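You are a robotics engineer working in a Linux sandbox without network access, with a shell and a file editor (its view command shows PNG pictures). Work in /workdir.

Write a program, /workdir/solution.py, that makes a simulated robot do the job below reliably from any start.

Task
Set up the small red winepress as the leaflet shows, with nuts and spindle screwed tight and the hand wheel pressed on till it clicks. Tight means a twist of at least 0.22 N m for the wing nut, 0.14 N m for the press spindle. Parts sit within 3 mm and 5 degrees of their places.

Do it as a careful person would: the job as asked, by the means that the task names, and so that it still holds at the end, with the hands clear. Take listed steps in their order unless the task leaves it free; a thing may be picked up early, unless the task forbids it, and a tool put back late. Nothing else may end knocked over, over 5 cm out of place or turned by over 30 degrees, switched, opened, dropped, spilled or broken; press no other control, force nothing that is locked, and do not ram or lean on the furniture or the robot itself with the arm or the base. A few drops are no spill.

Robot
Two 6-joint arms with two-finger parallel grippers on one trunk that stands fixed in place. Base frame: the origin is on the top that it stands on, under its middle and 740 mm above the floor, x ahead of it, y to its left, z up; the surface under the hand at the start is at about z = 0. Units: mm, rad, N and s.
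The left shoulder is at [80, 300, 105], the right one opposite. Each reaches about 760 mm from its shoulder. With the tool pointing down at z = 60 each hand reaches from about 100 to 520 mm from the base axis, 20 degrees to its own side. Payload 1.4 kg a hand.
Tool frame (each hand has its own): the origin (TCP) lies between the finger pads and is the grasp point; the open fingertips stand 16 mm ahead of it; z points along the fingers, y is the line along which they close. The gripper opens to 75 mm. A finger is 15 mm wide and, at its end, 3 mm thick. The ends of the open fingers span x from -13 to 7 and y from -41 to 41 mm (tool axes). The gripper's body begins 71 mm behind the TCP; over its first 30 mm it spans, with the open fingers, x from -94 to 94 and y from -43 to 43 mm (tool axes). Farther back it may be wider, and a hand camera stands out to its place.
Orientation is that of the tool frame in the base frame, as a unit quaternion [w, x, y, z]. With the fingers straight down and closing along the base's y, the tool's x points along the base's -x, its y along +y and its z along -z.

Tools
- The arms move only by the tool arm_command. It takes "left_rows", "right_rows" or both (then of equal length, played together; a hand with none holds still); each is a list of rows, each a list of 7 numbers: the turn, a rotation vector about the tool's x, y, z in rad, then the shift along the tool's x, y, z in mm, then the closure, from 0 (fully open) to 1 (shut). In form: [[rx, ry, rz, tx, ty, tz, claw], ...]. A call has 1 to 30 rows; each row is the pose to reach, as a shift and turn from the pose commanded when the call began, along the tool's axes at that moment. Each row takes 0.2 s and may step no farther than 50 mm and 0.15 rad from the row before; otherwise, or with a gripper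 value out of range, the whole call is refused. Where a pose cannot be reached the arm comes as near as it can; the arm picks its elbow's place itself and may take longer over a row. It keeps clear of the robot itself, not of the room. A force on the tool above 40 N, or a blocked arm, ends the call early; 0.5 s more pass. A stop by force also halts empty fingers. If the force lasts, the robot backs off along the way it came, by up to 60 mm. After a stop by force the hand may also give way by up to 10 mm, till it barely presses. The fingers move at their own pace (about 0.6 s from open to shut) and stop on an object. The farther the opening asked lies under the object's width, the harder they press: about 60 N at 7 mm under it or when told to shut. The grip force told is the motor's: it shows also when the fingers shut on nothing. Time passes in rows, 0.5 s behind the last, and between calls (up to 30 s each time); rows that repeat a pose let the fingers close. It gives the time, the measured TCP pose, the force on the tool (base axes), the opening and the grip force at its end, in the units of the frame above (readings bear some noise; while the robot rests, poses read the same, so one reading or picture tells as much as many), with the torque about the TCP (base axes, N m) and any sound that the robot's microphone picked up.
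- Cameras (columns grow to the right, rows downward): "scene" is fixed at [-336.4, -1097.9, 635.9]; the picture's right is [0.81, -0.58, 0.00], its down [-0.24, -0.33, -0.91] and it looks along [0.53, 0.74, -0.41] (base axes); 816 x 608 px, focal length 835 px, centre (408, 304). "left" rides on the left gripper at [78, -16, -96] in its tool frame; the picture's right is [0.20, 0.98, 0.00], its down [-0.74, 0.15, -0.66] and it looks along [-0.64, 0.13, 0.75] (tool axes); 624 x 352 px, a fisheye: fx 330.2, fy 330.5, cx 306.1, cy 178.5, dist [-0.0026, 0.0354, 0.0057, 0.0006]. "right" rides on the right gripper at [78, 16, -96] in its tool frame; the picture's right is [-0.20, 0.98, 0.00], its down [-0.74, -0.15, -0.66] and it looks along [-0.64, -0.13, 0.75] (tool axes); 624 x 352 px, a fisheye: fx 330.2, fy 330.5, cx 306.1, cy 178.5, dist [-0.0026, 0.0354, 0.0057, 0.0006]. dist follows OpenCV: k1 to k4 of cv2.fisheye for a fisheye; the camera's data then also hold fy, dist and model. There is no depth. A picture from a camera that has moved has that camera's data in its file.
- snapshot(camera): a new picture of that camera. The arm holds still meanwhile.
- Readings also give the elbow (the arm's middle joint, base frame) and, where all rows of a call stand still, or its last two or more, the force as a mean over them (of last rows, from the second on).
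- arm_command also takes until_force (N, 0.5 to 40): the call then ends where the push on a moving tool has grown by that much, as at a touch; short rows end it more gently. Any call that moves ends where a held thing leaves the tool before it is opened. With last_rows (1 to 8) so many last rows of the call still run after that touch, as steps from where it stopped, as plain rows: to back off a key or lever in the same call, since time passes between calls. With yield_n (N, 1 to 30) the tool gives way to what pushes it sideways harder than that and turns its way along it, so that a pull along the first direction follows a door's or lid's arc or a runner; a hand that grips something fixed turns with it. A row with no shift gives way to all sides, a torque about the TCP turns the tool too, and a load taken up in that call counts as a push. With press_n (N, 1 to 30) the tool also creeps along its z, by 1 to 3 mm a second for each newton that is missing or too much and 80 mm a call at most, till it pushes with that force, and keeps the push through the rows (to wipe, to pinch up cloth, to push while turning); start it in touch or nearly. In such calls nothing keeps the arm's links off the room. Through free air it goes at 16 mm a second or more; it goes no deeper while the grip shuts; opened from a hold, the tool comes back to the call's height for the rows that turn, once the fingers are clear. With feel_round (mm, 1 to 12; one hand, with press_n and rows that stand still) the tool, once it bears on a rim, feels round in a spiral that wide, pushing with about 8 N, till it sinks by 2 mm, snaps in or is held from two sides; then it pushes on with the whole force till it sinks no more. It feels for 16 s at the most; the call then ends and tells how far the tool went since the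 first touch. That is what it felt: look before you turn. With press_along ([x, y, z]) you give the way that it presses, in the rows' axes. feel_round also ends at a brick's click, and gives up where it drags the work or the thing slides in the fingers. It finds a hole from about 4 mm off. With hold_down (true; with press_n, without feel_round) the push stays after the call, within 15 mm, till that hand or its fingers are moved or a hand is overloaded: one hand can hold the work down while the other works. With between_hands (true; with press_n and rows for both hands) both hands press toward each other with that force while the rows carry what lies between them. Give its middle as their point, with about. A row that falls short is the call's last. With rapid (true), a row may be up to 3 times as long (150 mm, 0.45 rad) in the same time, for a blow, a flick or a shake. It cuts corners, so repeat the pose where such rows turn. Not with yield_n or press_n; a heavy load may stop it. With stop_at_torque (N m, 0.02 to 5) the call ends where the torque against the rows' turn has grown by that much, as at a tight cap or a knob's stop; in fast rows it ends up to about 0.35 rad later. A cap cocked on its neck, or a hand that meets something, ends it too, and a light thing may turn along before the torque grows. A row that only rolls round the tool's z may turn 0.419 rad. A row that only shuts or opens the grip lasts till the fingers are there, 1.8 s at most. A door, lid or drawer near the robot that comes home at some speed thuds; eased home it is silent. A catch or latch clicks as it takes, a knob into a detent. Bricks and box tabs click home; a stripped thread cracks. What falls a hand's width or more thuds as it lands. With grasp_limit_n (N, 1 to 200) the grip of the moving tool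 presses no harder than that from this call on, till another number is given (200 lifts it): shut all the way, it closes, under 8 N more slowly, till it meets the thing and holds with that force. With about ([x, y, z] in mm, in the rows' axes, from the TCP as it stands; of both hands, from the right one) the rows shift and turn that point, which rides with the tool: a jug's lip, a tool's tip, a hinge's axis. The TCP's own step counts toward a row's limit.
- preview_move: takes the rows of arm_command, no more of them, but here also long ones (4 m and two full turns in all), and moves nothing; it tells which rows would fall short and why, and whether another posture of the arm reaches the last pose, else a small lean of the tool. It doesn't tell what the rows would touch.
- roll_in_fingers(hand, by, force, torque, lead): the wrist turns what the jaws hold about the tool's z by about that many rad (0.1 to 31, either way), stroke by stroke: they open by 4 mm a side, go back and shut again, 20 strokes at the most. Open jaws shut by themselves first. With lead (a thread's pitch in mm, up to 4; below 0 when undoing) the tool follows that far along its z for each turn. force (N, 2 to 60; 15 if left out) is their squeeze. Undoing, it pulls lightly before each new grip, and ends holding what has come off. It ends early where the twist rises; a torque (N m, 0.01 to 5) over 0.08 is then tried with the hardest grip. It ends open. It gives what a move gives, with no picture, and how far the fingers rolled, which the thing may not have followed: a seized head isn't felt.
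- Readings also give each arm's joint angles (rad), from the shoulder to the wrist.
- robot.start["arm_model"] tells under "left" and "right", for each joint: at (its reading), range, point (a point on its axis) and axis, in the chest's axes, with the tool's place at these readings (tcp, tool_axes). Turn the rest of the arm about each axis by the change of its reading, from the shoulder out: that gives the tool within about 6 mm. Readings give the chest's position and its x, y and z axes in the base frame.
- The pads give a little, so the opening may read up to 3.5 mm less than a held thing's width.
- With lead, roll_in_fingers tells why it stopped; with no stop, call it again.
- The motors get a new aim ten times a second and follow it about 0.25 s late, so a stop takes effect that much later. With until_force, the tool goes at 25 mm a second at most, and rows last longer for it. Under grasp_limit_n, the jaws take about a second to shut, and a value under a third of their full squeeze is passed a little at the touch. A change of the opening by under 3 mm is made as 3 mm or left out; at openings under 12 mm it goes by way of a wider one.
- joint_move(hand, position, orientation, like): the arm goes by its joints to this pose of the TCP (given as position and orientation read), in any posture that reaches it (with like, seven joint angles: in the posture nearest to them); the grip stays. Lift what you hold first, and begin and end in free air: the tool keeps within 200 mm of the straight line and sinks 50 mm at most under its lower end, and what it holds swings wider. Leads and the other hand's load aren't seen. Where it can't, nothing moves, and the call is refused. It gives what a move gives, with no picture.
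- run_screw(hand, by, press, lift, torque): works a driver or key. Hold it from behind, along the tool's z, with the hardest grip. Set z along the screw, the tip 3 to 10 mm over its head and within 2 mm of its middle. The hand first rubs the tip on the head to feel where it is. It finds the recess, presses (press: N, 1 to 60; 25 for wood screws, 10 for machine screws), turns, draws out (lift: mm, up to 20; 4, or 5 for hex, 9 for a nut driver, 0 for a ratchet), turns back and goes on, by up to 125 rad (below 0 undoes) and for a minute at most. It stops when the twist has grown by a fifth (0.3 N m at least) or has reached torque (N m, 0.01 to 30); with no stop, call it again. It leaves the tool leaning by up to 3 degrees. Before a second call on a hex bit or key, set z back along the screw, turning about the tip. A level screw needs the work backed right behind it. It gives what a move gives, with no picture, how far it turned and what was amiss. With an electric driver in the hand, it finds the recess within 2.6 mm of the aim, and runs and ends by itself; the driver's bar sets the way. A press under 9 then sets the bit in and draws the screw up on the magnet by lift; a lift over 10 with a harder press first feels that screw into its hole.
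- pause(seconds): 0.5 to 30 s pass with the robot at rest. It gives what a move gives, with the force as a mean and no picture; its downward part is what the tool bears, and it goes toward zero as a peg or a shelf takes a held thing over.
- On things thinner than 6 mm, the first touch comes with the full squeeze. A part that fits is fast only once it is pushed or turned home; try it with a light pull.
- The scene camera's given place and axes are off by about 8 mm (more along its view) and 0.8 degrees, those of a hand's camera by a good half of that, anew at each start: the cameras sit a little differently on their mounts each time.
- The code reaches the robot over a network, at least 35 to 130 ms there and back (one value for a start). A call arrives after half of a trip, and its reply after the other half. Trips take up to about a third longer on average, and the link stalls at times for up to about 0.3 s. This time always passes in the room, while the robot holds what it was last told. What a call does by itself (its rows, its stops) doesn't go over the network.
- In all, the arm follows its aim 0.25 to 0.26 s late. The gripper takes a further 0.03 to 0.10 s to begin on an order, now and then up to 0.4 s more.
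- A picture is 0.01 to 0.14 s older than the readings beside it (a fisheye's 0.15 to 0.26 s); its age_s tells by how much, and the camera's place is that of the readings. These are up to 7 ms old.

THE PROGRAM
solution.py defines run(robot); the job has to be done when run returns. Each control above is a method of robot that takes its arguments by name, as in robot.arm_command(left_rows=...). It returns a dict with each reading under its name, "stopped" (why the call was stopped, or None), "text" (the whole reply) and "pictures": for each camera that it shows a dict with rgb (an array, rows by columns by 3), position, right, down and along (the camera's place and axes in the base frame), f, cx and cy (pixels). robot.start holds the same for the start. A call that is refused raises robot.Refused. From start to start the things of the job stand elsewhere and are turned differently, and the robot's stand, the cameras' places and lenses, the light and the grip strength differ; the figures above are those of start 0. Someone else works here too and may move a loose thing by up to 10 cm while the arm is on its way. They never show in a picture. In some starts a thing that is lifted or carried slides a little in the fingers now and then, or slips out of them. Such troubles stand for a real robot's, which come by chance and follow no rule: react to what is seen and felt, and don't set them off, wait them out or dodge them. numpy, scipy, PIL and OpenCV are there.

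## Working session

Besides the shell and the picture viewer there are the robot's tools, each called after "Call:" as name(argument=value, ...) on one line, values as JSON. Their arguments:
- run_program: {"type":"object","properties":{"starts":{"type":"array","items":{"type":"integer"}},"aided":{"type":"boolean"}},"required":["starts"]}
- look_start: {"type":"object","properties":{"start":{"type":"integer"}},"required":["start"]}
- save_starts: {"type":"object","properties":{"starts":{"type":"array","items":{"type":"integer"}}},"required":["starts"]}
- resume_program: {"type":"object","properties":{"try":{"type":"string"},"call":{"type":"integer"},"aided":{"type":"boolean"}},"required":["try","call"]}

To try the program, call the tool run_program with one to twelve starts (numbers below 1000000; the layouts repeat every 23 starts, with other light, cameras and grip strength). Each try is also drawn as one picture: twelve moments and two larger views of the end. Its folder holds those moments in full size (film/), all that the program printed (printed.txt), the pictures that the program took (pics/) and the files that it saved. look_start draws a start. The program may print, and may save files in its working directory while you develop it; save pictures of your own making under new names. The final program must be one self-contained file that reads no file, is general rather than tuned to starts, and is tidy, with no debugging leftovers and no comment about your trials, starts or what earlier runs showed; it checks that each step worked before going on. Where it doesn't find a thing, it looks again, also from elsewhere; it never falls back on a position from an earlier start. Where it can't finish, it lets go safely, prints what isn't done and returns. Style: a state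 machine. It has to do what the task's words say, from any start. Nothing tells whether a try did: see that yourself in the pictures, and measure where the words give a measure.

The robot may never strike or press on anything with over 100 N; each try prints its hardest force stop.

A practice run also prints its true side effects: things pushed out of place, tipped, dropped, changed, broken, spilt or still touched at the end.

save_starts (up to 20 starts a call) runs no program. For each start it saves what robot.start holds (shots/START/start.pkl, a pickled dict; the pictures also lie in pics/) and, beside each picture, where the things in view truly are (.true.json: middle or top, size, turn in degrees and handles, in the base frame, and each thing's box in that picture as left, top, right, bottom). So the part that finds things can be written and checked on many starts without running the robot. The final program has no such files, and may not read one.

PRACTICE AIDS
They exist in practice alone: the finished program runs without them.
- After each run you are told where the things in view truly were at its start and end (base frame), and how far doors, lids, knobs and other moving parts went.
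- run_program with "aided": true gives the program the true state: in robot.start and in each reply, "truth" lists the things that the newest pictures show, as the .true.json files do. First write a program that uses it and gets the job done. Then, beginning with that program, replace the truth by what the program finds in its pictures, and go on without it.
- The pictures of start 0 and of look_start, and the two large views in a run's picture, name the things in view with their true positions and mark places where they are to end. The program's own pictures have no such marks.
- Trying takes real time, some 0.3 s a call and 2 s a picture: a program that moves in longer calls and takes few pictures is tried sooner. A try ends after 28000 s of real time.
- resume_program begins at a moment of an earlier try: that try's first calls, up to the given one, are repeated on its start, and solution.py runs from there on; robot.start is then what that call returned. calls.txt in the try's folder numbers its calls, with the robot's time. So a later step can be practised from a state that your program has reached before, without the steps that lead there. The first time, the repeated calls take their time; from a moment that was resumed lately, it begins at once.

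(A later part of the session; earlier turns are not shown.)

View /workdir/v/a.png

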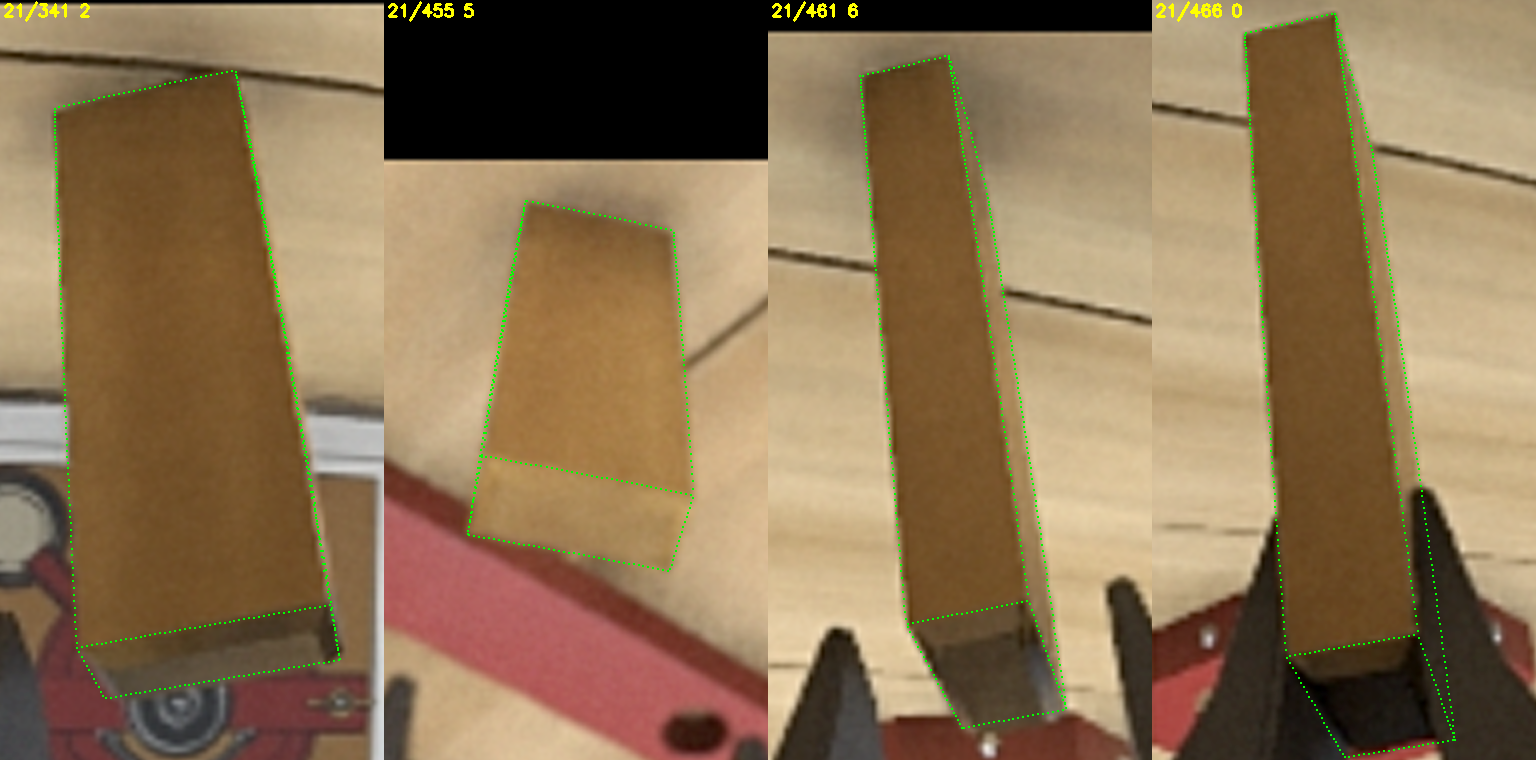

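```bash
cd /workdir && wc -l src/*.py dev/job.py && cat build.sh && cat src/10_geometry.py src/20_shapes.py
```

```text
   162 src/10_geometry.py
   242 src/20_shapes.py
   151 src/30_belief.py
   234 src/40_vision.py
   233 src/50_search.py
   166 src/60_arm.py
   188 src/70_scene.py
   131 src/75_paths.py
   116 src/78_parts.py
   212 src/80_plans.py
   291 src/85_hands.py
   222 src/90_job.py
    64 dev/job.py
  2412 total
#!/bin/bash
# ./build.sh            -> final program ; ./build.sh dev/x.py ... -> with dev tails
cd /workdir
out=${OUT:-solution.py}
: > $out
first=1
for f in src/*.py "$@"; do
  [ $first = 1 ] || printf '\n\n' >> $out
  first=0
  cat $f >> $out
done
python3 -m py_compile $out && wc -l $out
import enum
import functools
import itertools
import types

import cv2
import numpy as np
from scipy.sparse.csgraph import dijkstra
from scipy.spatial.transform import Rotation

# ---------------------------------------------------------------------------
# Rigid motions (4 x 4 matrices in mm; most functions also take stacks of them)
# ---------------------------------------------------------------------------

UP = np.array([0.0, 0.0, 1.0])
DEG = np.pi / 180
inv = np.linalg.inv


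def norm(v):
    return np.linalg.norm(v, axis=-1)


def unit(v):
    return v / (norm(v)[..., None] + 1e-12)


def shift(x=0.0, y=0.0, z=0.0):
    x, y, z = np.broadcast_arrays(x, y, z)
    T = np.tile(np.eye(4), x.shape + (1, 1))
    T[..., 0, 3], T[..., 1, 3], T[..., 2, 3] = x, y, z
    return T


def turn(axis, angle):
    angle = np.asarray(angle, float)
    i, j = (axis + 1) % 3, (axis + 2) % 3
    T = np.tile(np.eye(4), angle.shape + (1, 1))
    T[..., i, i] = T[..., j, j] = np.cos(angle)
    T[..., j, i], T[..., i, j] = np.sin(angle), -np.sin(angle)
    return T


def motion(v):
    """The motion of a six-vector: shift, then rotation vector."""
    v = np.asarray(v, float)
    T = shift(v[..., 0], v[..., 1], v[..., 2])
    R = Rotation.from_rotvec(np.array(v[..., 3:]).reshape(-1, 3)).as_matrix()
    T[..., :3, :3] = R.reshape(v.shape[:-1] + (3, 3))
    return T


def six_vector(T):
    w = Rotation.from_matrix(T[..., :3, :3].reshape(-1, 3, 3)).as_rotvec()
    return np.concatenate([T[..., :3, 3], w.reshape(T.shape[:-2] + (3,))], -1)


def apply(T, points):
    points = np.asarray(points)
    origin = T[..., None, :3, 3] if points.ndim > 1 else T[..., :3, 3]
    return points @ np.swapaxes(T[..., :3, :3], -1, -2) + origin


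def adjoint(T):
    """Carries a small motion (a six-vector) from T's frame into its parent's."""
    R = T[:3, :3]
    return np.block([[R, np.cross(T[:3, 3], R.T).T], [np.zeros((3, 3)), R]])


def about(point, T):
    """The motion T, carried out about a point."""
    return shift(*point) @ T @ shift(*-np.asarray(point, float))


def between(A, B, part):
    """Poses on the straight way from A to B."""
    return A @ motion(np.multiply.outer(part, six_vector(inv(A) @ B)))


def heading(v):
    return np.arctan2(v[..., 1], v[..., 0])


def angle_between(a, b):
    return np.arccos(np.clip((unit(a) * unit(b)).sum(-1), -1, 1))


def wrap(angle, period=2 * np.pi):
    return (angle + period / 2) % period - period / 2


def lattice(*axes):
    return np.stack(np.meshgrid(*axes, indexing="ij"), -1).reshape(-1, len(axes))


def span(reach, step):
    n = int(round(reach / step))
    return np.arange(-n, n + 1) * float(step)


# ---------------------------------------------------------------------------
# Kinematics. `side` is +1 for the left arm and -1 for the right one.
# ---------------------------------------------------------------------------

JOINT_AXIS = (2, 1, 1, 1, 0, 2)
JOINT_LOW = np.array([-2.5, -1.535, 0.36, -1.535, -1.45, -2.059])
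JOINT_HIGH = np.array([2.5, 2.059, 3.054, 1.535, 1.45, 2.059])
TCP_OFFSET = np.array([44.0, 0.0, 166.3])
LINK_MASSES = ((1, (0, 0, 132), 1.4), (2, (-55, 0, 125), 1.0), (3, (0, 0, 50), 0.45),
               (4, (0, 0, 0), 0.4), (5, (10, 0, 70), 0.8))


def links(q, side):
    """The frames of the six joints and of the tool."""
    q = np.asarray(q, float)
    steps = ((60, 300 * side, 0), (20, 0, 105), (0, 0, 264), (-60, 0, 245), (0, 0, 74), (0, 0, 0))
    frames, T = [], np.eye(4)
    for j, step in enumerate(steps):
        T = T @ shift(*step) @ turn(JOINT_AXIS[j], q[..., j])
        frames.append(T)
    return frames + [T @ shift(*TCP_OFFSET)]


def forward(q, side):
    return links(q, side)[-1]


def inverse(T, side):
    """Joint angles for a tool pose; out of reach, they break the elbow's limit."""
    R = T[..., :3, :3]
    wrist = T[..., :3, 3] - R @ TCP_OFFSET - [60, 300 * side, 105]
    q1 = heading(wrist)
    A = turn(2, -q1)[..., :3, :3] @ R
    q5 = -np.arcsin(np.clip(A[..., 1, 2], -1, 1))
    q6 = np.arctan2(A[..., 1, 0], A[..., 1, 1])
    pitch = np.arctan2(A[..., 0, 2], A[..., 2, 2])
    r = norm(wrist[..., :2]) - 20 - 74 * np.sin(pitch)
    z = wrist[..., 2] - 74 * np.cos(pitch)
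    upper, fore = 264.0, np.hypot(245, 60)
    bend = np.arccos(np.clip((r * r + z * z - upper ** 2 - fore ** 2) / (2 * upper * fore), -1, 1))
    q2 = np.arctan2(r, z) - np.arctan2(fore * np.sin(bend), upper + fore * np.cos(bend))
    q3 = bend + np.arctan2(60, 245)
    return np.stack([q1, q2, q3, wrap(pitch - q2 - q3), q5, q6], -1)


def joint_room(q):
    return np.minimum(q - JOINT_LOW, JOINT_HIGH - q).min(-1)


def jacobian(frames, point):
    """Rows per joint: the speed of a point on the tool, and the rate of turning."""
    axes = np.stack([frames[j][..., :3, JOINT_AXIS[j]] for j in range(6)], -2)
    levers = np.stack([point - frames[j][..., :3, 3] for j in range(6)], -2)
    return np.concatenate([np.cross(axes, levers), axes], -1)


def gravity_torque(q):
    frames, torque = links(q, 0), np.zeros(np.shape(q))
    for link, centre, mass in LINK_MASSES:
        rise = jacobian(frames, apply(frames[link], centre))[..., :link + 1, 2]
        torque[..., :link + 1] -= 9.81e-3 * mass * rise
    return torque
# ---------------------------------------------------------------------------
# Shapes of the parts and of the gripper
# ---------------------------------------------------------------------------

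def polygon(radius, z, corners, at=(0, 0)):
    """A level regular polygon. Up to eight corners, the radius is that of its flats."""
    a = (np.arange(corners) + 0.5) * 2 * np.pi / corners
    r = radius / np.cos(np.pi / corners) if corners <= 8 else radius
    return np.c_[at[0] + r * np.cos(a), at[1] + r * np.sin(a), np.full(corners, float(z))]


def rectangle(a, b, z, at=(0, 0)):
    return np.array([(a, b, z), (-a, b, z), (-a, -b, z), (a, -b, z)], float) + [*at, 0]


class Shape:
    """A rigid body: triangles that hide things, edges that show, solids to keep clear of."""

    def __init__(self):
        self.triangles = np.zeros((0, 3, 3))
        self.ends = np.zeros((0, 2, 3))
        self.normals = np.zeros((0, 2, 3))
        self.sharp = np.zeros(0, bool)
        self.solids = []

    def middle(self):
        return (self.ends.min((0, 1)) + self.ends.max((0, 1))) / 2

    def radius(self):
        return norm(self.ends - self.middle).max()

    def skin(self):
        """Points spread evenly over the surface."""
        a, b, c = np.swapaxes(self.triangles, 0, 1)
        areas = np.cumsum(norm(np.cross(b - a, c - a)))
        faces = np.searchsorted(areas, (np.arange(150) + 0.5) / 150 * areas[-1])
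        return np.einsum("pk,pkd->pd", np.random.default_rng(0).dirichlet([1, 1, 1], 150), self.triangles[faces])

    def add_edges(self, a, b, n1, n2, sharp):
        self.ends = np.r_[self.ends, np.stack([a, b], 1)]
        self.normals = np.r_[self.normals, np.stack([n1 + 0 * a, n2 + 0 * a], 1)]
        self.sharp = np.r_[self.sharp, sharp | np.zeros(len(a), bool)]

    def loft(self, rings, closed=False, T=np.eye(4), unseen=()):
        """Skins a stack of rings; the last joins the first if closed, else both get a lid."""
        rings = apply(T, np.array(rings, float))
        if closed:
            low, high = rings, np.roll(rings, -1, 0)
        else:
            first, last = (0 * ring + ring.mean(0) for ring in rings[[0, -1]])
            low, high = np.r_[[first], rings], np.r_[rings, [last]]
        low_next, high_next = np.roll(low, -1, 1), np.roll(high, -1, 1)
        normals = unit(np.cross(high_next - low, high - low_next))
        faces = np.r_[np.stack([low, low_next, high_next], 2), np.stack([low, high_next, high], 2)]
        faces = faces.reshape(-1, 3, 3)
        areas = norm(np.cross(faces[:, 1] - faces[:, 0], faces[:, 2] - faces[:, 0]))
        self.triangles = np.r_[self.triangles, faces[areas > 1e-6]]
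        for k, ring in enumerate(rings):
            n1, n2 = normals[[k - 1, k] if closed else [k, k + 1]]
            if k not in unseen:
                self.add_edges(ring, np.roll(ring, -1, 0), n1, n2, (n1 * n2).sum(1) < 0.85)
        for a, b, n1 in zip(low, high, normals):
            n2 = np.roll(n1, 1, 0)
            if np.ptp(n1, axis=0).max() > 0.05:
                self.add_edges(a, b, n1, n2, (n1 * n2).sum(1) < 0.85)
        return self

    def lathe(self, profile, corners=24, at=(0, 0), closed=False, unseen=()):
        self.loft([polygon(r, z, corners, at) for r, z in profile], closed, unseen=unseen)
        return self

    def box(self, a, b, z0, z1, at=(0, 0), T=np.eye(4)):
        self.loft([rectangle(a, b, z0, at), rectangle(a, b, z1, at)], T=T)
        return self.brick(a, b, z0, z1, at, T)

    def mark(self, ring, T=np.eye(4)):
        """A line on a face that looks up, such as the rim of a hole."""
        ring = apply(T, ring)
        self.add_edges(ring, np.roll(ring, -1, 0), T[:3, 2], T[:3, 2], True)
        return self

    def brick(self, a, b, z0, z1, at=(0, 0), T=np.eye(4)):
        self.solids.append((inv(T @ shift(*at, (z0 + z1) / 2)), np.array([a, b, (z1 - z0) / 2]), None))
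        return self

    def tube(self, r0, r1, z0, z1, at=(0, 0)):
        r0 = r0 or -r1
        half = np.array([r1 - r0, z1 - z0]) / 2
        self.solids.append((inv(shift(*at, (z0 + z1) / 2)), half, (r0 + r1) / 2))
        return self

    def distance(self, points):
        """Signed distance of points, in the shape's frame, from its solids."""
        nearest = np.inf
        for into, half, radius in self.solids:
            p = points @ into[:3, :3].T + into[:3, 3]
            if radius is not None:
                p = np.stack([np.hypot(p[..., 0], p[..., 1]) - radius, p[..., 2]], -1)
            out = np.abs(p) - half
            nearest = np.minimum(nearest, norm(np.maximum(out, 0)) + np.minimum(out.max(-1), 0))
        return nearest


POST_Y, SHOULDER_Z, STUD_TOP = 90.0, 166.3, 192.0
TRAY_FLOOR, PLATE_TOP, BOARD_TOP, WEB_TOP = 56.0, 60.0, 6.0, 6.0
BEAKER_SPOT, SPOT_TOP = (-90.0, -90.0), 7.0
SLOT_RADIUS, RING_HEIGHT, STAVE_LENGTH = 47.4, 22.0, 90.0
HOOP_SKIRT, YOKE_HEIGHT, PLUNGER_HEIGHT, PARCEL_HEIGHT = 13.0, 14.0, 66.0, 36.0
SHANK_LENGTH, HEX_TOP, PEG_TOP = 48.3, 64.3, 78.0
LEAFLET_LEAN = turn(1, -60 * DEG)
RACK_PLACES = [shift(x, y, 6.0) for x in (-64.5, -21.5, 21.5, 64.5) for y in (-29.25, 29.25)]


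def make_press():
    press = Shape().lathe([(78, 52), (78, 66), (74, 66), (74, TRAY_FLOOR)], 48)
    press.lathe([(37.4, TRAY_FLOOR), (37.4, PLATE_TOP)], 8)
    press.tube(0, 78, 0, TRAY_FLOOR).tube(74, 78, 52, 66).box(15, 103, 33, 48)
    for y in (-POST_Y, POST_Y):
        press.lathe([(7.4, 48), (7.4, SHOULDER_Z), (4, SHOULDER_Z), (4, STUD_TOP)], 20, (0, y))
        press.tube(0, 7.4, 48, SHOULDER_Z, (0, y)).tube(0, 4, SHOULDER_Z, STUD_TOP, (0, y))
    press.box(15, 8.6, 51, 63, (93, 0), turn(2, -135 * DEG))
    press.box(96.6, 115.6, 0, BOARD_TOP, (-27, -8))
    for radius in (28.5, 30.5):
        press.mark(polygon(radius, BOARD_TOP, 32, BEAKER_SPOT))
    return press


def make_ring():
    ring = Shape().lathe([(56.6, 0), (56.6, RING_HEIGHT), (38, RING_HEIGHT), (38, 0)], 8, closed=True)
    for k in range(8):
        ring.mark(rectangle(6.3, 13.3, RING_HEIGHT, (SLOT_RADIUS, 0)), turn(2, k * np.pi / 4))
    return ring.tube(39, 59, 0, RING_HEIGHT)


def make_hoop():
    profile = [(57.9, 0), (57.9, 17), (42.9, 17), (42.9, HOOP_SKIRT), (54.5, HOOP_SKIRT), (54.5, 0)]
    return Shape().lathe(profile, 8, closed=True, unseen=(3, 4, 5)).tube(44, 60, 0, 17)


def make_yoke():
    yoke = Shape().box(104.7, 13.9, 0, YOKE_HEIGHT).mark(polygon(7.9, YOKE_HEIGHT, 16))
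    for x in (-POST_Y, POST_Y):
        yoke.mark(polygon(4.9, YOKE_HEIGHT, 16, (x, 0)))
    return yoke


def make_nut():
    nut = Shape().lathe([(8.3, 0), (8.3, 11.2), (4.2, 11.2), (4.2, 0)], 20, closed=True)
    wing = np.array([(7.3, 2.7), (18.4, 8.3), (18.4, 21.9), (12.7, 21.9), (7.3, 11.5)])
    for angle in (0, np.pi):
        faces = [np.c_[wing, np.full(5, side)] for side in (-1.7, 1.7)]
        nut.loft(faces, T=turn(2, angle) @ turn(0, np.pi / 2))
    return nut.tube(0, 8.3, 0, 11.2).brick(18.4, 1.7, 7, 21.9)


def make_spindle():
    spindle = Shape().lathe([(6.6, 0), (6.6, SHANK_LENGTH)], 20).tube(0, 7, 0, PEG_TOP)
    spindle.lathe([(13, SHANK_LENGTH), (13, HEX_TOP)], 6).tube(0, 14, SHANK_LENGTH, HEX_TOP)
    return spindle.lathe([(4, HEX_TOP), (4, PEG_TOP - 1)], 20)


def make_wheel():
    profile = [(28.7, 0), (28.7, 11), (23.5, 11), (23.5, WEB_TOP), (10.5, WEB_TOP), (10.5, 14), (5, 14), (5, 0)]
    return Shape().lathe(profile, 32, closed=True, unseen=(7,)).tube(0, 28.7, 0, 12)


def make_full_rack():
    rack = Shape().box(85.9, 54, 0, 25.7)
    for place in RACK_PLACES:
        rack.box(6, 13, 20, STAVE_LENGTH, T=place)
    return rack


FULL_RACK = make_full_rack()
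SHAPES = {
    "press": make_press(),
    "ring": make_ring(),
    "hoop": make_hoop(),
    "yoke": make_yoke(),
    "nut": make_nut(),
    "spindle": make_spindle(),
    "wheel": make_wheel(),
    "stave": Shape().box(6, 13, 0, STAVE_LENGTH),
    "beaker": Shape().lathe([(24.8, 0), (27.2, 40), (24, 40), (22, 4)], 32, unseen=(3,)).tube(0, 26.5, 0, 40),
    "parcel": Shape().lathe([(27.2, 0), (29.1, 8), (29.1, 28.9), (25.2, PARCEL_HEIGHT)])
                     .tube(0, 29, 0, PARCEL_HEIGHT),
    "plunger": Shape().lathe([(36, 0), (36, 11.2), (13.7, 11.2), (13.7, PLUNGER_HEIGHT)], 32)
                      .tube(0, 36, 0, 11.2).tube(0, 13.7, 0, PLUNGER_HEIGHT),
    "block": Shape().box(26.8, 26.8, 0, 34).mark(polygon(8, 34, 16)),
    "rack": Shape().box(85.9, 54, 0, 25.7),
    "leaflet": Shape().box(168, 211, -3, 0, (168, 0), LEAFLET_LEAN).brick(168, 211, -40, 0, (168, 0), LEAFLET_LEAN),
}

FINGER_SECTIONS = ((-71, -60, -8, 4.5, 25), (-60, -60, 7, 5, 25), (-51, -60, 6.5, 3.4, 24.4),
                   (-10.5, -25, 6.5, 0.8, 7.5), (16, -5, 6.5, 0, 3))


def make_finger(side, grown=0.0):
    """Sections along the tool's z give the finger's back, front, inner and outer faces."""
    rings = np.array([[(front + grown, outer + grown, z), (max(0.6 * back, back) if z < 16 else back, outer + grown, z),
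                       (back - grown, inner - grown, z), (front + grown, inner - grown, z)]
                      for z, back, front, inner, outer in FINGER_SECTIONS], float) * [1, side, 1]
    rings[-1, :, 2] += grown
    return Shape().loft(rings[:, ::side], unseen=(0,))


FINGERS = {side: make_finger(side) for side in (1, -1)}
THICK_FINGERS = {side: make_finger(side, 1.5) for side in (1, -1)}
GRIPPER_BODY = Shape().box(45, 70, -100, -62, (-36, 0))


def gripper_triangles(opening):
    fingers = [THICK_FINGERS[side].triangles + [0, side * opening / 2, 0] for side in (1, -1)]
    return np.concatenate([GRIPPER_BODY.triangles, *fingers])


def make_finger_balls():
    """Balls (x, y, z, radius) on the faces of the finger on the +y side, with the gripper shut."""
    sections = np.array(FINGER_SECTIONS)
    balls = []
    for z in (16, 10, 3, -4, -11, -20, -30, -40, -51, -61, -70):
        _, _, front, inner, outer = (np.interp(z, sections[:, 0], column) for column in sections.T)
        back = np.interp(z, (-68, -10.5, 16), (-94, -25, -5))
        for x in np.linspace(back, front, int((front - back) / 11) + 2):
            balls += [(x, y, z, max(0, -z) / 30) for y in (inner, outer)]
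    return np.array(balls)


FINGER_BALLS = make_finger_balls()
HAND_BALLS = np.array([(x, y, -80, 17) for x in (-76, -44, -12) for y in (-30, 0, 30)]
                      + [(-44, 0, z, 38) for z in (-110, -140, -170)] + [(20, 0, -118, 14), (50, 0, -108, 14)])
CAMERA_BALL = np.array([82, -16, -101, 23])
LINK_BALLS = {1: np.array([(0, 0, z, 48) for z in (130, 200, 264)]),
              2: np.array([(-30, 0, 25, 48)] + [(-60, 0, z, 36) for z in (70, 115, 160, 205)]),
              3: np.array([(0, 0, 0, 48), (-30, 0, 40, 42), (-58, 0, 74, 42)])}
UPPER_ARM = Shape().tube(0, 46, 0, 280)
STAND = Shape().tube(0, 52, 0, 800)
for base_y in (-300, 300):
    STAND.tube(0, 52, 0, 150, (60, base_y)).brick(38, 102, 0, 10, (50, base_y))
```

```bash
cd /workdir && cat src/30_belief.py src/40_vision.py
```

```text
# ---------------------------------------------------------------------------
# What is known about the arms and the things: one Gaussian over a tree of frames
# ---------------------------------------------------------------------------

class Unknown:
    """A pose or a list of numbers that the belief estimates."""

    def __init__(self, value, at):
        self.value, self.at = value, at


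class Belief:
    def __init__(self):
        self.unknowns = []
        self.cov = np.zeros((0, 0))

    def add(self, value, spread):
        size = len(self.cov)
        self.unknowns.append(Unknown(value, slice(size, size + len(spread))))
        self.cov = np.pad(self.cov, (0, len(spread)))
        self.reset(self.unknowns[-1], value, spread)
        return self.unknowns[-1]

    def drop_after(self, count):
        del self.unknowns[count:]
        size = self.unknowns[-1].at.stop
        self.cov = self.cov[:size, :size]

    def reset(self, unknown, value, spread):
        unknown.value = value
        self.cov[unknown.at] = self.cov[:, unknown.at] = 0
        self.loosen(unknown, spread)

    def loosen(self, unknown, spread):
        """Adds doubt: standard deviations, or a matrix whose columns are independent errors."""
        root = np.diag(spread) if np.ndim(spread) == 1 else spread
        self.cov[unknown.at, unknown.at] += root @ root.T

    def fade(self, unknown, kept, spread):
        """Lets a list of numbers drift back toward zero with the given spread."""
        unknown.value = unknown.value * kept
        self.cov[unknown.at] *= kept
        self.cov[:, unknown.at] *= kept
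        self.loosen(unknown, np.sqrt(1 - kept ** 2) * spread)

    def save(self):
        return [unknown.value for unknown in self.unknowns], self.cov.copy()

    def restore(self, saved):
        for unknown, value in zip(self.unknowns, saved[0]):
            unknown.value = value
        self.cov = saved[1].copy()

    def update(self, rounds):
        """Iterated Kalman update. Each round lists (Jacobian, information, gradient) terms."""
        before, size = self.save()[0], len(self.cov)
        change, cov = np.zeros(size), self.cov
        for terms in rounds:
            information, gradient = np.zeros((size, size)), np.zeros(size)
            for G, H, g in terms:
                used = np.flatnonzero(G.any(0))
                information[np.ix_(used, used)] += G[:, used].T @ H @ G[:, used]
                gradient += g @ G
            cov = np.linalg.solve(np.eye(size) + self.cov @ information, self.cov)
            change = cov @ (gradient + information @ change)
            for unknown, value in zip(self.unknowns, before):
                step = change[unknown.at]
                unknown.value = value + step if value.ndim == 1 else value @ motion(step)
        self.cov = (cov + cov.T) / 2


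class Frame:
    """A frame whose pose in its parent frame is estimated."""

    def __init__(self, belief, parent, local):
        self.belief, self.parent, self.local = belief, parent, local

    @property
    def pose(self):
        return self.parent.pose @ self.local.value if self.parent else self.local.value

    def jacobian(self):
        """How the frame moves in the world with each number of the belief."""
        G = self.parent.jacobian() if self.parent else np.zeros((6, len(self.belief.cov)))
        G[:, self.local.at] += adjoint(self.pose)
        return G

    def relative(self, other):
        """This frame as the other sees it, and the Jacobian of that in its own axes."""
        pose = self.pose
        return inv(other.pose) @ pose, adjoint(inv(pose)) @ (self.jacobian() - other.jacobian())


class Tool(Frame):
    """The true tool frame: joint readings plus their offsets, flex under gravity and slack."""

    def __init__(self, base, side, errors, slack, q):
        super().__init__(base.belief, base, None)
        self.side, self.errors, self.slack, self.q = side, errors, slack, q

    def joint_error(self, q):
        offset, flex = self.errors.value.reshape(2, 6)
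        return offset + flex * gravity_torque(q) + self.slack.value

    def frames(self, q):
        return self.parent.pose @ np.array(links(q + self.joint_error(q), self.side))

    def pose_at(self, q):
        return self.parent.pose @ forward(q + self.joint_error(q), self.side)

    def joints_for(self, pose):
        """The joint readings at which the tool truly has this pose."""
        true = inverse(inv(self.parent.pose) @ pose, self.side)
        return true - self.joint_error(true - self.joint_error(true))

    @property
    def pose(self):
        return self.pose_at(self.q)

    def jacobian(self):
        columns = jacobian(self.frames(self.q), np.zeros(3)).T
        G = self.parent.jacobian()
        G[:, self.errors.at] = np.c_[columns, columns * gravity_torque(self.q)]
        G[:, self.slack.at] = columns
        return G


class Thing(Frame):
    """A part, lying on the table, seated on another part or held by a tool."""

    def __init__(self, belief, kind):
        super().__init__(belief, None, belief.add(np.eye(4), np.zeros(6)))
        self.kind, self.shape = kind, SHAPES[kind]
        self.known = self.seated = False
        self.missed_at = []

    @property
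    def middle(self):
        return apply(self.pose, self.shape.middle)

    def errors(self, spread, frame):
        """Errors along and about a frame's axes (else the world's, through the middle) in the thing's own."""
        return adjoint(inv(self.pose) @ (shift(*self.middle) if frame is None else frame)) * spread

    def put(self, pose, spread, parent=None, frame=None):
        self.parent, self.known = parent, True
        self.local.value = inv(parent.pose) @ pose if parent else pose
        self.belief.reset(self.local, self.local.value, self.errors(spread, frame))

    def loosen(self, spread, frame=None):
        self.belief.loosen(self.local, self.errors(spread, frame))
# ---------------------------------------------------------------------------
# Pictures: projection, edges and features
# ---------------------------------------------------------------------------

NUDGE = np.array([0.05] * 3 + [2e-4] * 3)
NUDGES = motion(np.diag(NUDGE))
OPPONENT_COLOURS = np.float32([[0.33, 0.8, 0.3], [0.33, -0.8, 0.3], [0.33, 0, -0.6]])


def hidden(points, triangles, slack=1.0):
    """Which points lie behind a triangle, as seen from the origin."""
    if not len(triangles) or not len(points):
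        return np.zeros(len(points), bool)
    sides = np.cross(triangles, np.roll(triangles, -1, 1))
    volume = (sides[:, 0] * triangles[:, 2]).sum(1)
    sides, volume = np.float32(sides[volume < 0]), np.float32(volume[volume < 0])
    rays = np.float32(points * (1 - slack / norm(points))[:, None])
    a, b, c = (rays @ sides[:, k].T for k in range(3))
    return ((np.maximum(np.maximum(a, b), c) <= 0) & (a + b + c < volume)).any(1)


def sample(image, uv, how=cv2.INTER_LINEAR):
    return cv2.remap(image, np.float32(uv), None, how, borderMode=cv2.BORDER_REPLICATE)


def colour_gradients(rgb):
    """The gradients of three opponent colours, and how large noise makes them."""
    colours = cv2.GaussianBlur(np.float32(rgb), (0, 0), 0.6) @ OPPONENT_COLOURS
    gx, gy = cv2.Sobel(colours, -1, 1, 0) / 8, cv2.Sobel(colours, -1, 0, 1) / 8
    return gx, gy, 0.7 + 0.012 * cv2.blur(colours[..., 0], (9, 9))


def edge_maps(gx, gy, noise):
    """For eight directions of the normal: how surely an edge runs through each pixel."""
    xx, xy, yy = (np.einsum("ijk,ijk->ij", a, b) / noise ** 2 for a, b in ((gx, gx), (gx, gy), (gy, gy)))
    maps = []
    for angle in np.arange(8) * np.pi / 8:
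        c, s = float(np.cos(angle)), float(np.sin(angle))
        across = np.abs(c * c * xx + 2 * c * s * xy + s * s * yy)
        edge = np.maximum(0, np.sqrt(across) - 2 * np.sqrt(np.abs(xx + yy - across))) ** 2
        maps.append(edge / (edge + 6))
    return maps


def tints(rgb):
    """Redness, yellowness and brightness, on a log scale."""
    return np.log(np.float32(rgb) + 20) @ np.float32([[1, 0, 0], [-1, 1, 1], [0, -1, 0]])


def normal_index(tangent):
    return np.rint(heading(tangent) * 8 / np.pi + 4).astype(int) % 8


class Picture:
    """A picture of a hand's fisheye camera. `eye` is its frame, `wood` the table's tint in that camera."""

    def __init__(self, data, eye, opening, wood):
        self.rgb, self.eye, self.opening, self.wood = data["rgb"], eye, opening, wood
        self.focal = np.array([data["f"], data["fy"]])
        self.centre = np.array([data["cx"], data["cy"]])
        self.lens = np.r_[np.asarray(data["dist"], float)[::-1], 1]
        self.size = np.array(self.rgb.shape[1::-1])
        self.gx, self.gy, self.noise = colour_gradients(self.rgb)
        self.place_gripper()

    def place_gripper(self):
        self.gripper = apply(inv(self.eye.local.value), gripper_triangles(self.opening))

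    def project(self, points):
        r = np.hypot(points[..., 0], points[..., 1]) + 1e-9
        angle = np.arctan2(r, points[..., 2])
        scale = angle * np.polyval(self.lens, angle ** 2) / r
        return points[..., :2] * scale[..., None] * self.focal + self.centre

    def rays(self, uv):
        xy = (uv - self.centre) / self.focal
        angle = r = norm(xy)[..., None] + 1e-9
        for _ in range(8):
            angle = r / np.polyval(self.lens, angle ** 2)
        return np.concatenate([xy / r * np.sin(angle), np.cos(angle)], -1)

    def inside(self, uv, border=3):
        return ((uv > border) & (uv < self.size - 1 - border)).all(-1)

    def shows(self, points, screens):
        """Which points, given in the camera's frame, are in the picture and behind none of the screens."""
        shown = self.inside(self.project(points))
        for triangles in screens:
            shown[shown] = ~hidden(points[shown], triangles)
        return shown

    def tints_at(self, points):
        return tints(sample(self.rgb, self.project(points)[None])[0]) if len(points) else np.zeros((0, 3))

    def against_wood(self, tint):
        """A tint less the wood's, free of the camera's colour cast and saturation."""
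        return (tint - self.wood) / [self.wood[1] + self.wood[0], self.wood[1] + self.wood[0], 1]

    def open_pixels(self):
        """An image that is 0 where the gripper is in the way and 1 elsewhere."""
        mask = np.ones(self.rgb.shape[:2], np.float32)
        corners = self.gripper[(self.gripper[..., 2] > 1).all(1)]
        along = np.linspace(0, 1, 6)[:, None]
        rims = corners[:, :, None] * (1 - along) + np.roll(corners, -1, 1)[:, :, None] * along
        for rim in self.project(rims).reshape(len(corners), -1, 2):
            cv2.fillPoly(mask, [np.int32(np.rint(rim))], 0)
        return cv2.erode(mask, np.ones((7, 7)), borderValue=0)

    def features(self):
        """Rays and descriptors of SIFT features off the gripper."""
        grey = cv2.createCLAHE(2.0, (6, 4)).apply(cv2.cvtColor(self.rgb, cv2.COLOR_RGB2GRAY))
        sift = cv2.SIFT_create(1500, contrastThreshold=0.015)
        points, descriptors = sift.detectAndCompute(grey, np.uint8(self.open_pixels()))
        if len(points) < 2:
            return np.zeros((0, 3)), np.zeros((0, 128))
        uv = np.array([point.pt for point in points]) - 0.25
        return self.rays(uv), np.sqrt(descriptors / descriptors.sum(1, keepdims=True))


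def outline(shape, T, step):
    """Points and tangents on the edges that show from the origin, `step` radians apart."""
    facing = (shape.normals * (inv(T)[:3, 3] - shape.ends[:, :1])).sum(2) > 0
    ends = shape.ends[(facing[:, 0] != facing[:, 1]) | (shape.sharp & facing[:, 0])]
    seen = apply(T, ends)
    lengths = norm(unit(seen[:, 0]) - unit(seen[:, 1])) / step
    total = np.r_[0, np.cumsum(lengths)]
    at = np.arange(0.5, total[-1])
    edge = np.searchsorted(total, at) - 1
    tangents = ends[edge, 1] - ends[edge, 0]
    points = ends[edge, 0] + ((at - total[edge]) / lengths[edge])[:, None] * tangents
    shown = ~hidden(apply(T, points), apply(T, shape.triangles))
    return points[shown], unit(tangents[shown])


class Edges:
    """The outline of a shape in a picture, with the picture's edges near each of its points."""

    def __init__(self, picture, shape, T, screens, reach):
        self.picture = picture
        points, tangents = outline(shape, T, 4 / picture.focal[0])
        seen = apply(T, points)
        shown = picture.shows(seen, screens)
        self.points, self.tangents = points[shown], tangents[shown]
        self.count = len(self.points)
        self.share = self.count / max(len(points), 1)
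        if self.count:
            self.uv = picture.project(seen[shown])
            along = unit(picture.project(apply(T, self.points + 0.1 * self.tangents)) - self.uv)
            self.across = along[:, ::-1] * [1, -1]
            self.collect(along, reach)

    def collect(self, along, reach):
        """Keeps the four strongest edges on the normal of each point."""
        picture, steps = self.picture, span(reach, 0.5)
        lines = self.uv[:, None] + steps[:, None] * self.across[:, None]
        gx, gy = (sum(sample(g, lines + k * along[:, None], cv2.INTER_CUBIC) for k in (-1, 0, 1)) / 3
                  for g in (picture.gx, picture.gy))
        slope, skew = (norm(gx * d[:, :1, None] + gy * d[:, 1:, None]) for d in (self.across, along))
        strength = np.maximum(0, slope - 1.5 * skew) / sample(picture.noise, lines)
        a, b, c = slope[:, :-2], slope[:, 1:-1], slope[:, 2:]
        strength = strength[:, 1:-1] * ((b >= a) & (b > c))
        places = steps[1:-1] + 0.25 * (a - c) / np.minimum(a - 2 * b + c, -1e-6)
        best = np.argsort(-strength, 1)[:, :4]
        strength = np.take_along_axis(strength, best, 1)
        self.found = np.take_along_axis(places, best, 1).clip(-reach, reach)
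        self.trust = strength ** 2 / (strength ** 2 + 4) * np.sqrt(strength / (strength[:, :1] + 1e-6))

    def offsets(self, T):
        return ((self.picture.project(apply(T, self.points)) - self.uv) * self.across).sum(-1)

    def agreement(self, T, blur):
        """For each point, how well an edge of the picture lies on it."""
        misses = self.found - self.offsets(T)[..., None]
        return (self.trust * np.exp(-0.5 * (misses / blur) ** 2)).max(-1)

    def pull(self, T, blur):
        """Information and gradient for a small motion of the shape in its own axes."""
        offsets = self.offsets(T)
        misses = self.found - offsets[:, None]
        shares = self.trust * np.exp(-0.5 * (misses / blur) ** 2)
        total = shares.sum(1)
        miss = (shares * misses).sum(1) / (total + 1e-9)
        J = (self.offsets(T @ NUDGES) - offsets) / NUDGE[:, None]
        weighted = J * total / (total + 0.15) / blur ** 2
        damping = np.eye(6) + weighted @ J.T @ self.common_error(T)
        return np.linalg.solve(damping, weighted @ J.T), np.linalg.solve(damping, weighted @ miss)

    def common_error(self, T):
        """The covariance of errors that all points share, which their number doesn't lessen."""
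        middle = self.points.mean(0)
        sight = middle - inv(T)[:3, 3]
        sideways = 0.2 * norm(sight) / self.picture.focal[0]
        turning = sideways / (norm(self.points - middle).mean() + 1)
        cov = np.diag([sideways ** 2] * 3 + [turning ** 2] * 3)
        cov[:3, :3] += np.outer(sight, sight) * turning ** 2
        carry = adjoint(shift(*middle))
        return carry @ cov @ carry.T


class Overlap:
    """Features that two pictures share."""

    def __init__(self, first, second, features):
        self.eyes = first.eye, second.eye
        (rays_a, a), (rays_b, b) = features[first], features[second]
        self.rays = np.zeros((2, 0, 3))
        if len(a) and len(b):
            likeness = a @ b.T
            match, top = likeness.argmax(1), np.partition(likeness, -2, 1)[:, -2:]
            mutual = likeness.argmax(0)[match] == np.arange(len(a))
            good = mutual & (1 - top[:, 1] < 0.6 * (1 - top[:, 0])) & (top[:, 1] > 0.85)
            self.rays = np.stack([rays_a[good], rays_b[match[good]]])

    def geometry(self, A, B):
        """Per feature: the pixels by which its rays miss each other, where they cross and how sharply."""
        a, b = (rays @ np.swapaxes(T[..., :3, :3], -1, -2) for rays, T in zip(self.rays, (A, B)))
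        start = A[..., None, :3, 3]
        baseline = B[..., None, :3, 3] - start
        ta, tb, ab = np.cross(baseline, a), np.cross(baseline, b), np.cross(a, b)
        miss = 330 * (ta * b).sum(-1) / np.sqrt((ta * ta + tb * tb).sum(-1) + 1e-9)
        depth = (tb * ab).sum(-1) / ((ab * ab).sum(-1) + 1e-12)
        return miss, start + depth[..., None] * a, np.where(depth > 100, norm(ab), 0)

    def term(self, blur):
        A, B = (eye.pose for eye in self.eyes)
        miss, _, crossing = self.geometry(A, B)
        J = np.concatenate([(self.geometry(*moved)[0] - miss) / NUDGE[:, None]
                            for moved in ((NUDGES @ A, B), (A, NUDGES @ B))])
        weighted = J * (crossing > 0) / (1 + (miss / blur) ** 2 / 2) ** 2 / blur ** 2
        return np.concatenate([eye.jacobian() for eye in self.eyes]), weighted @ J.T, -weighted @ miss

    def points(self):
        miss, points, crossing = self.geometry(*(eye.pose for eye in self.eyes))
        return points[(np.abs(miss) < 0.8) & (crossing > 0.2)]
```

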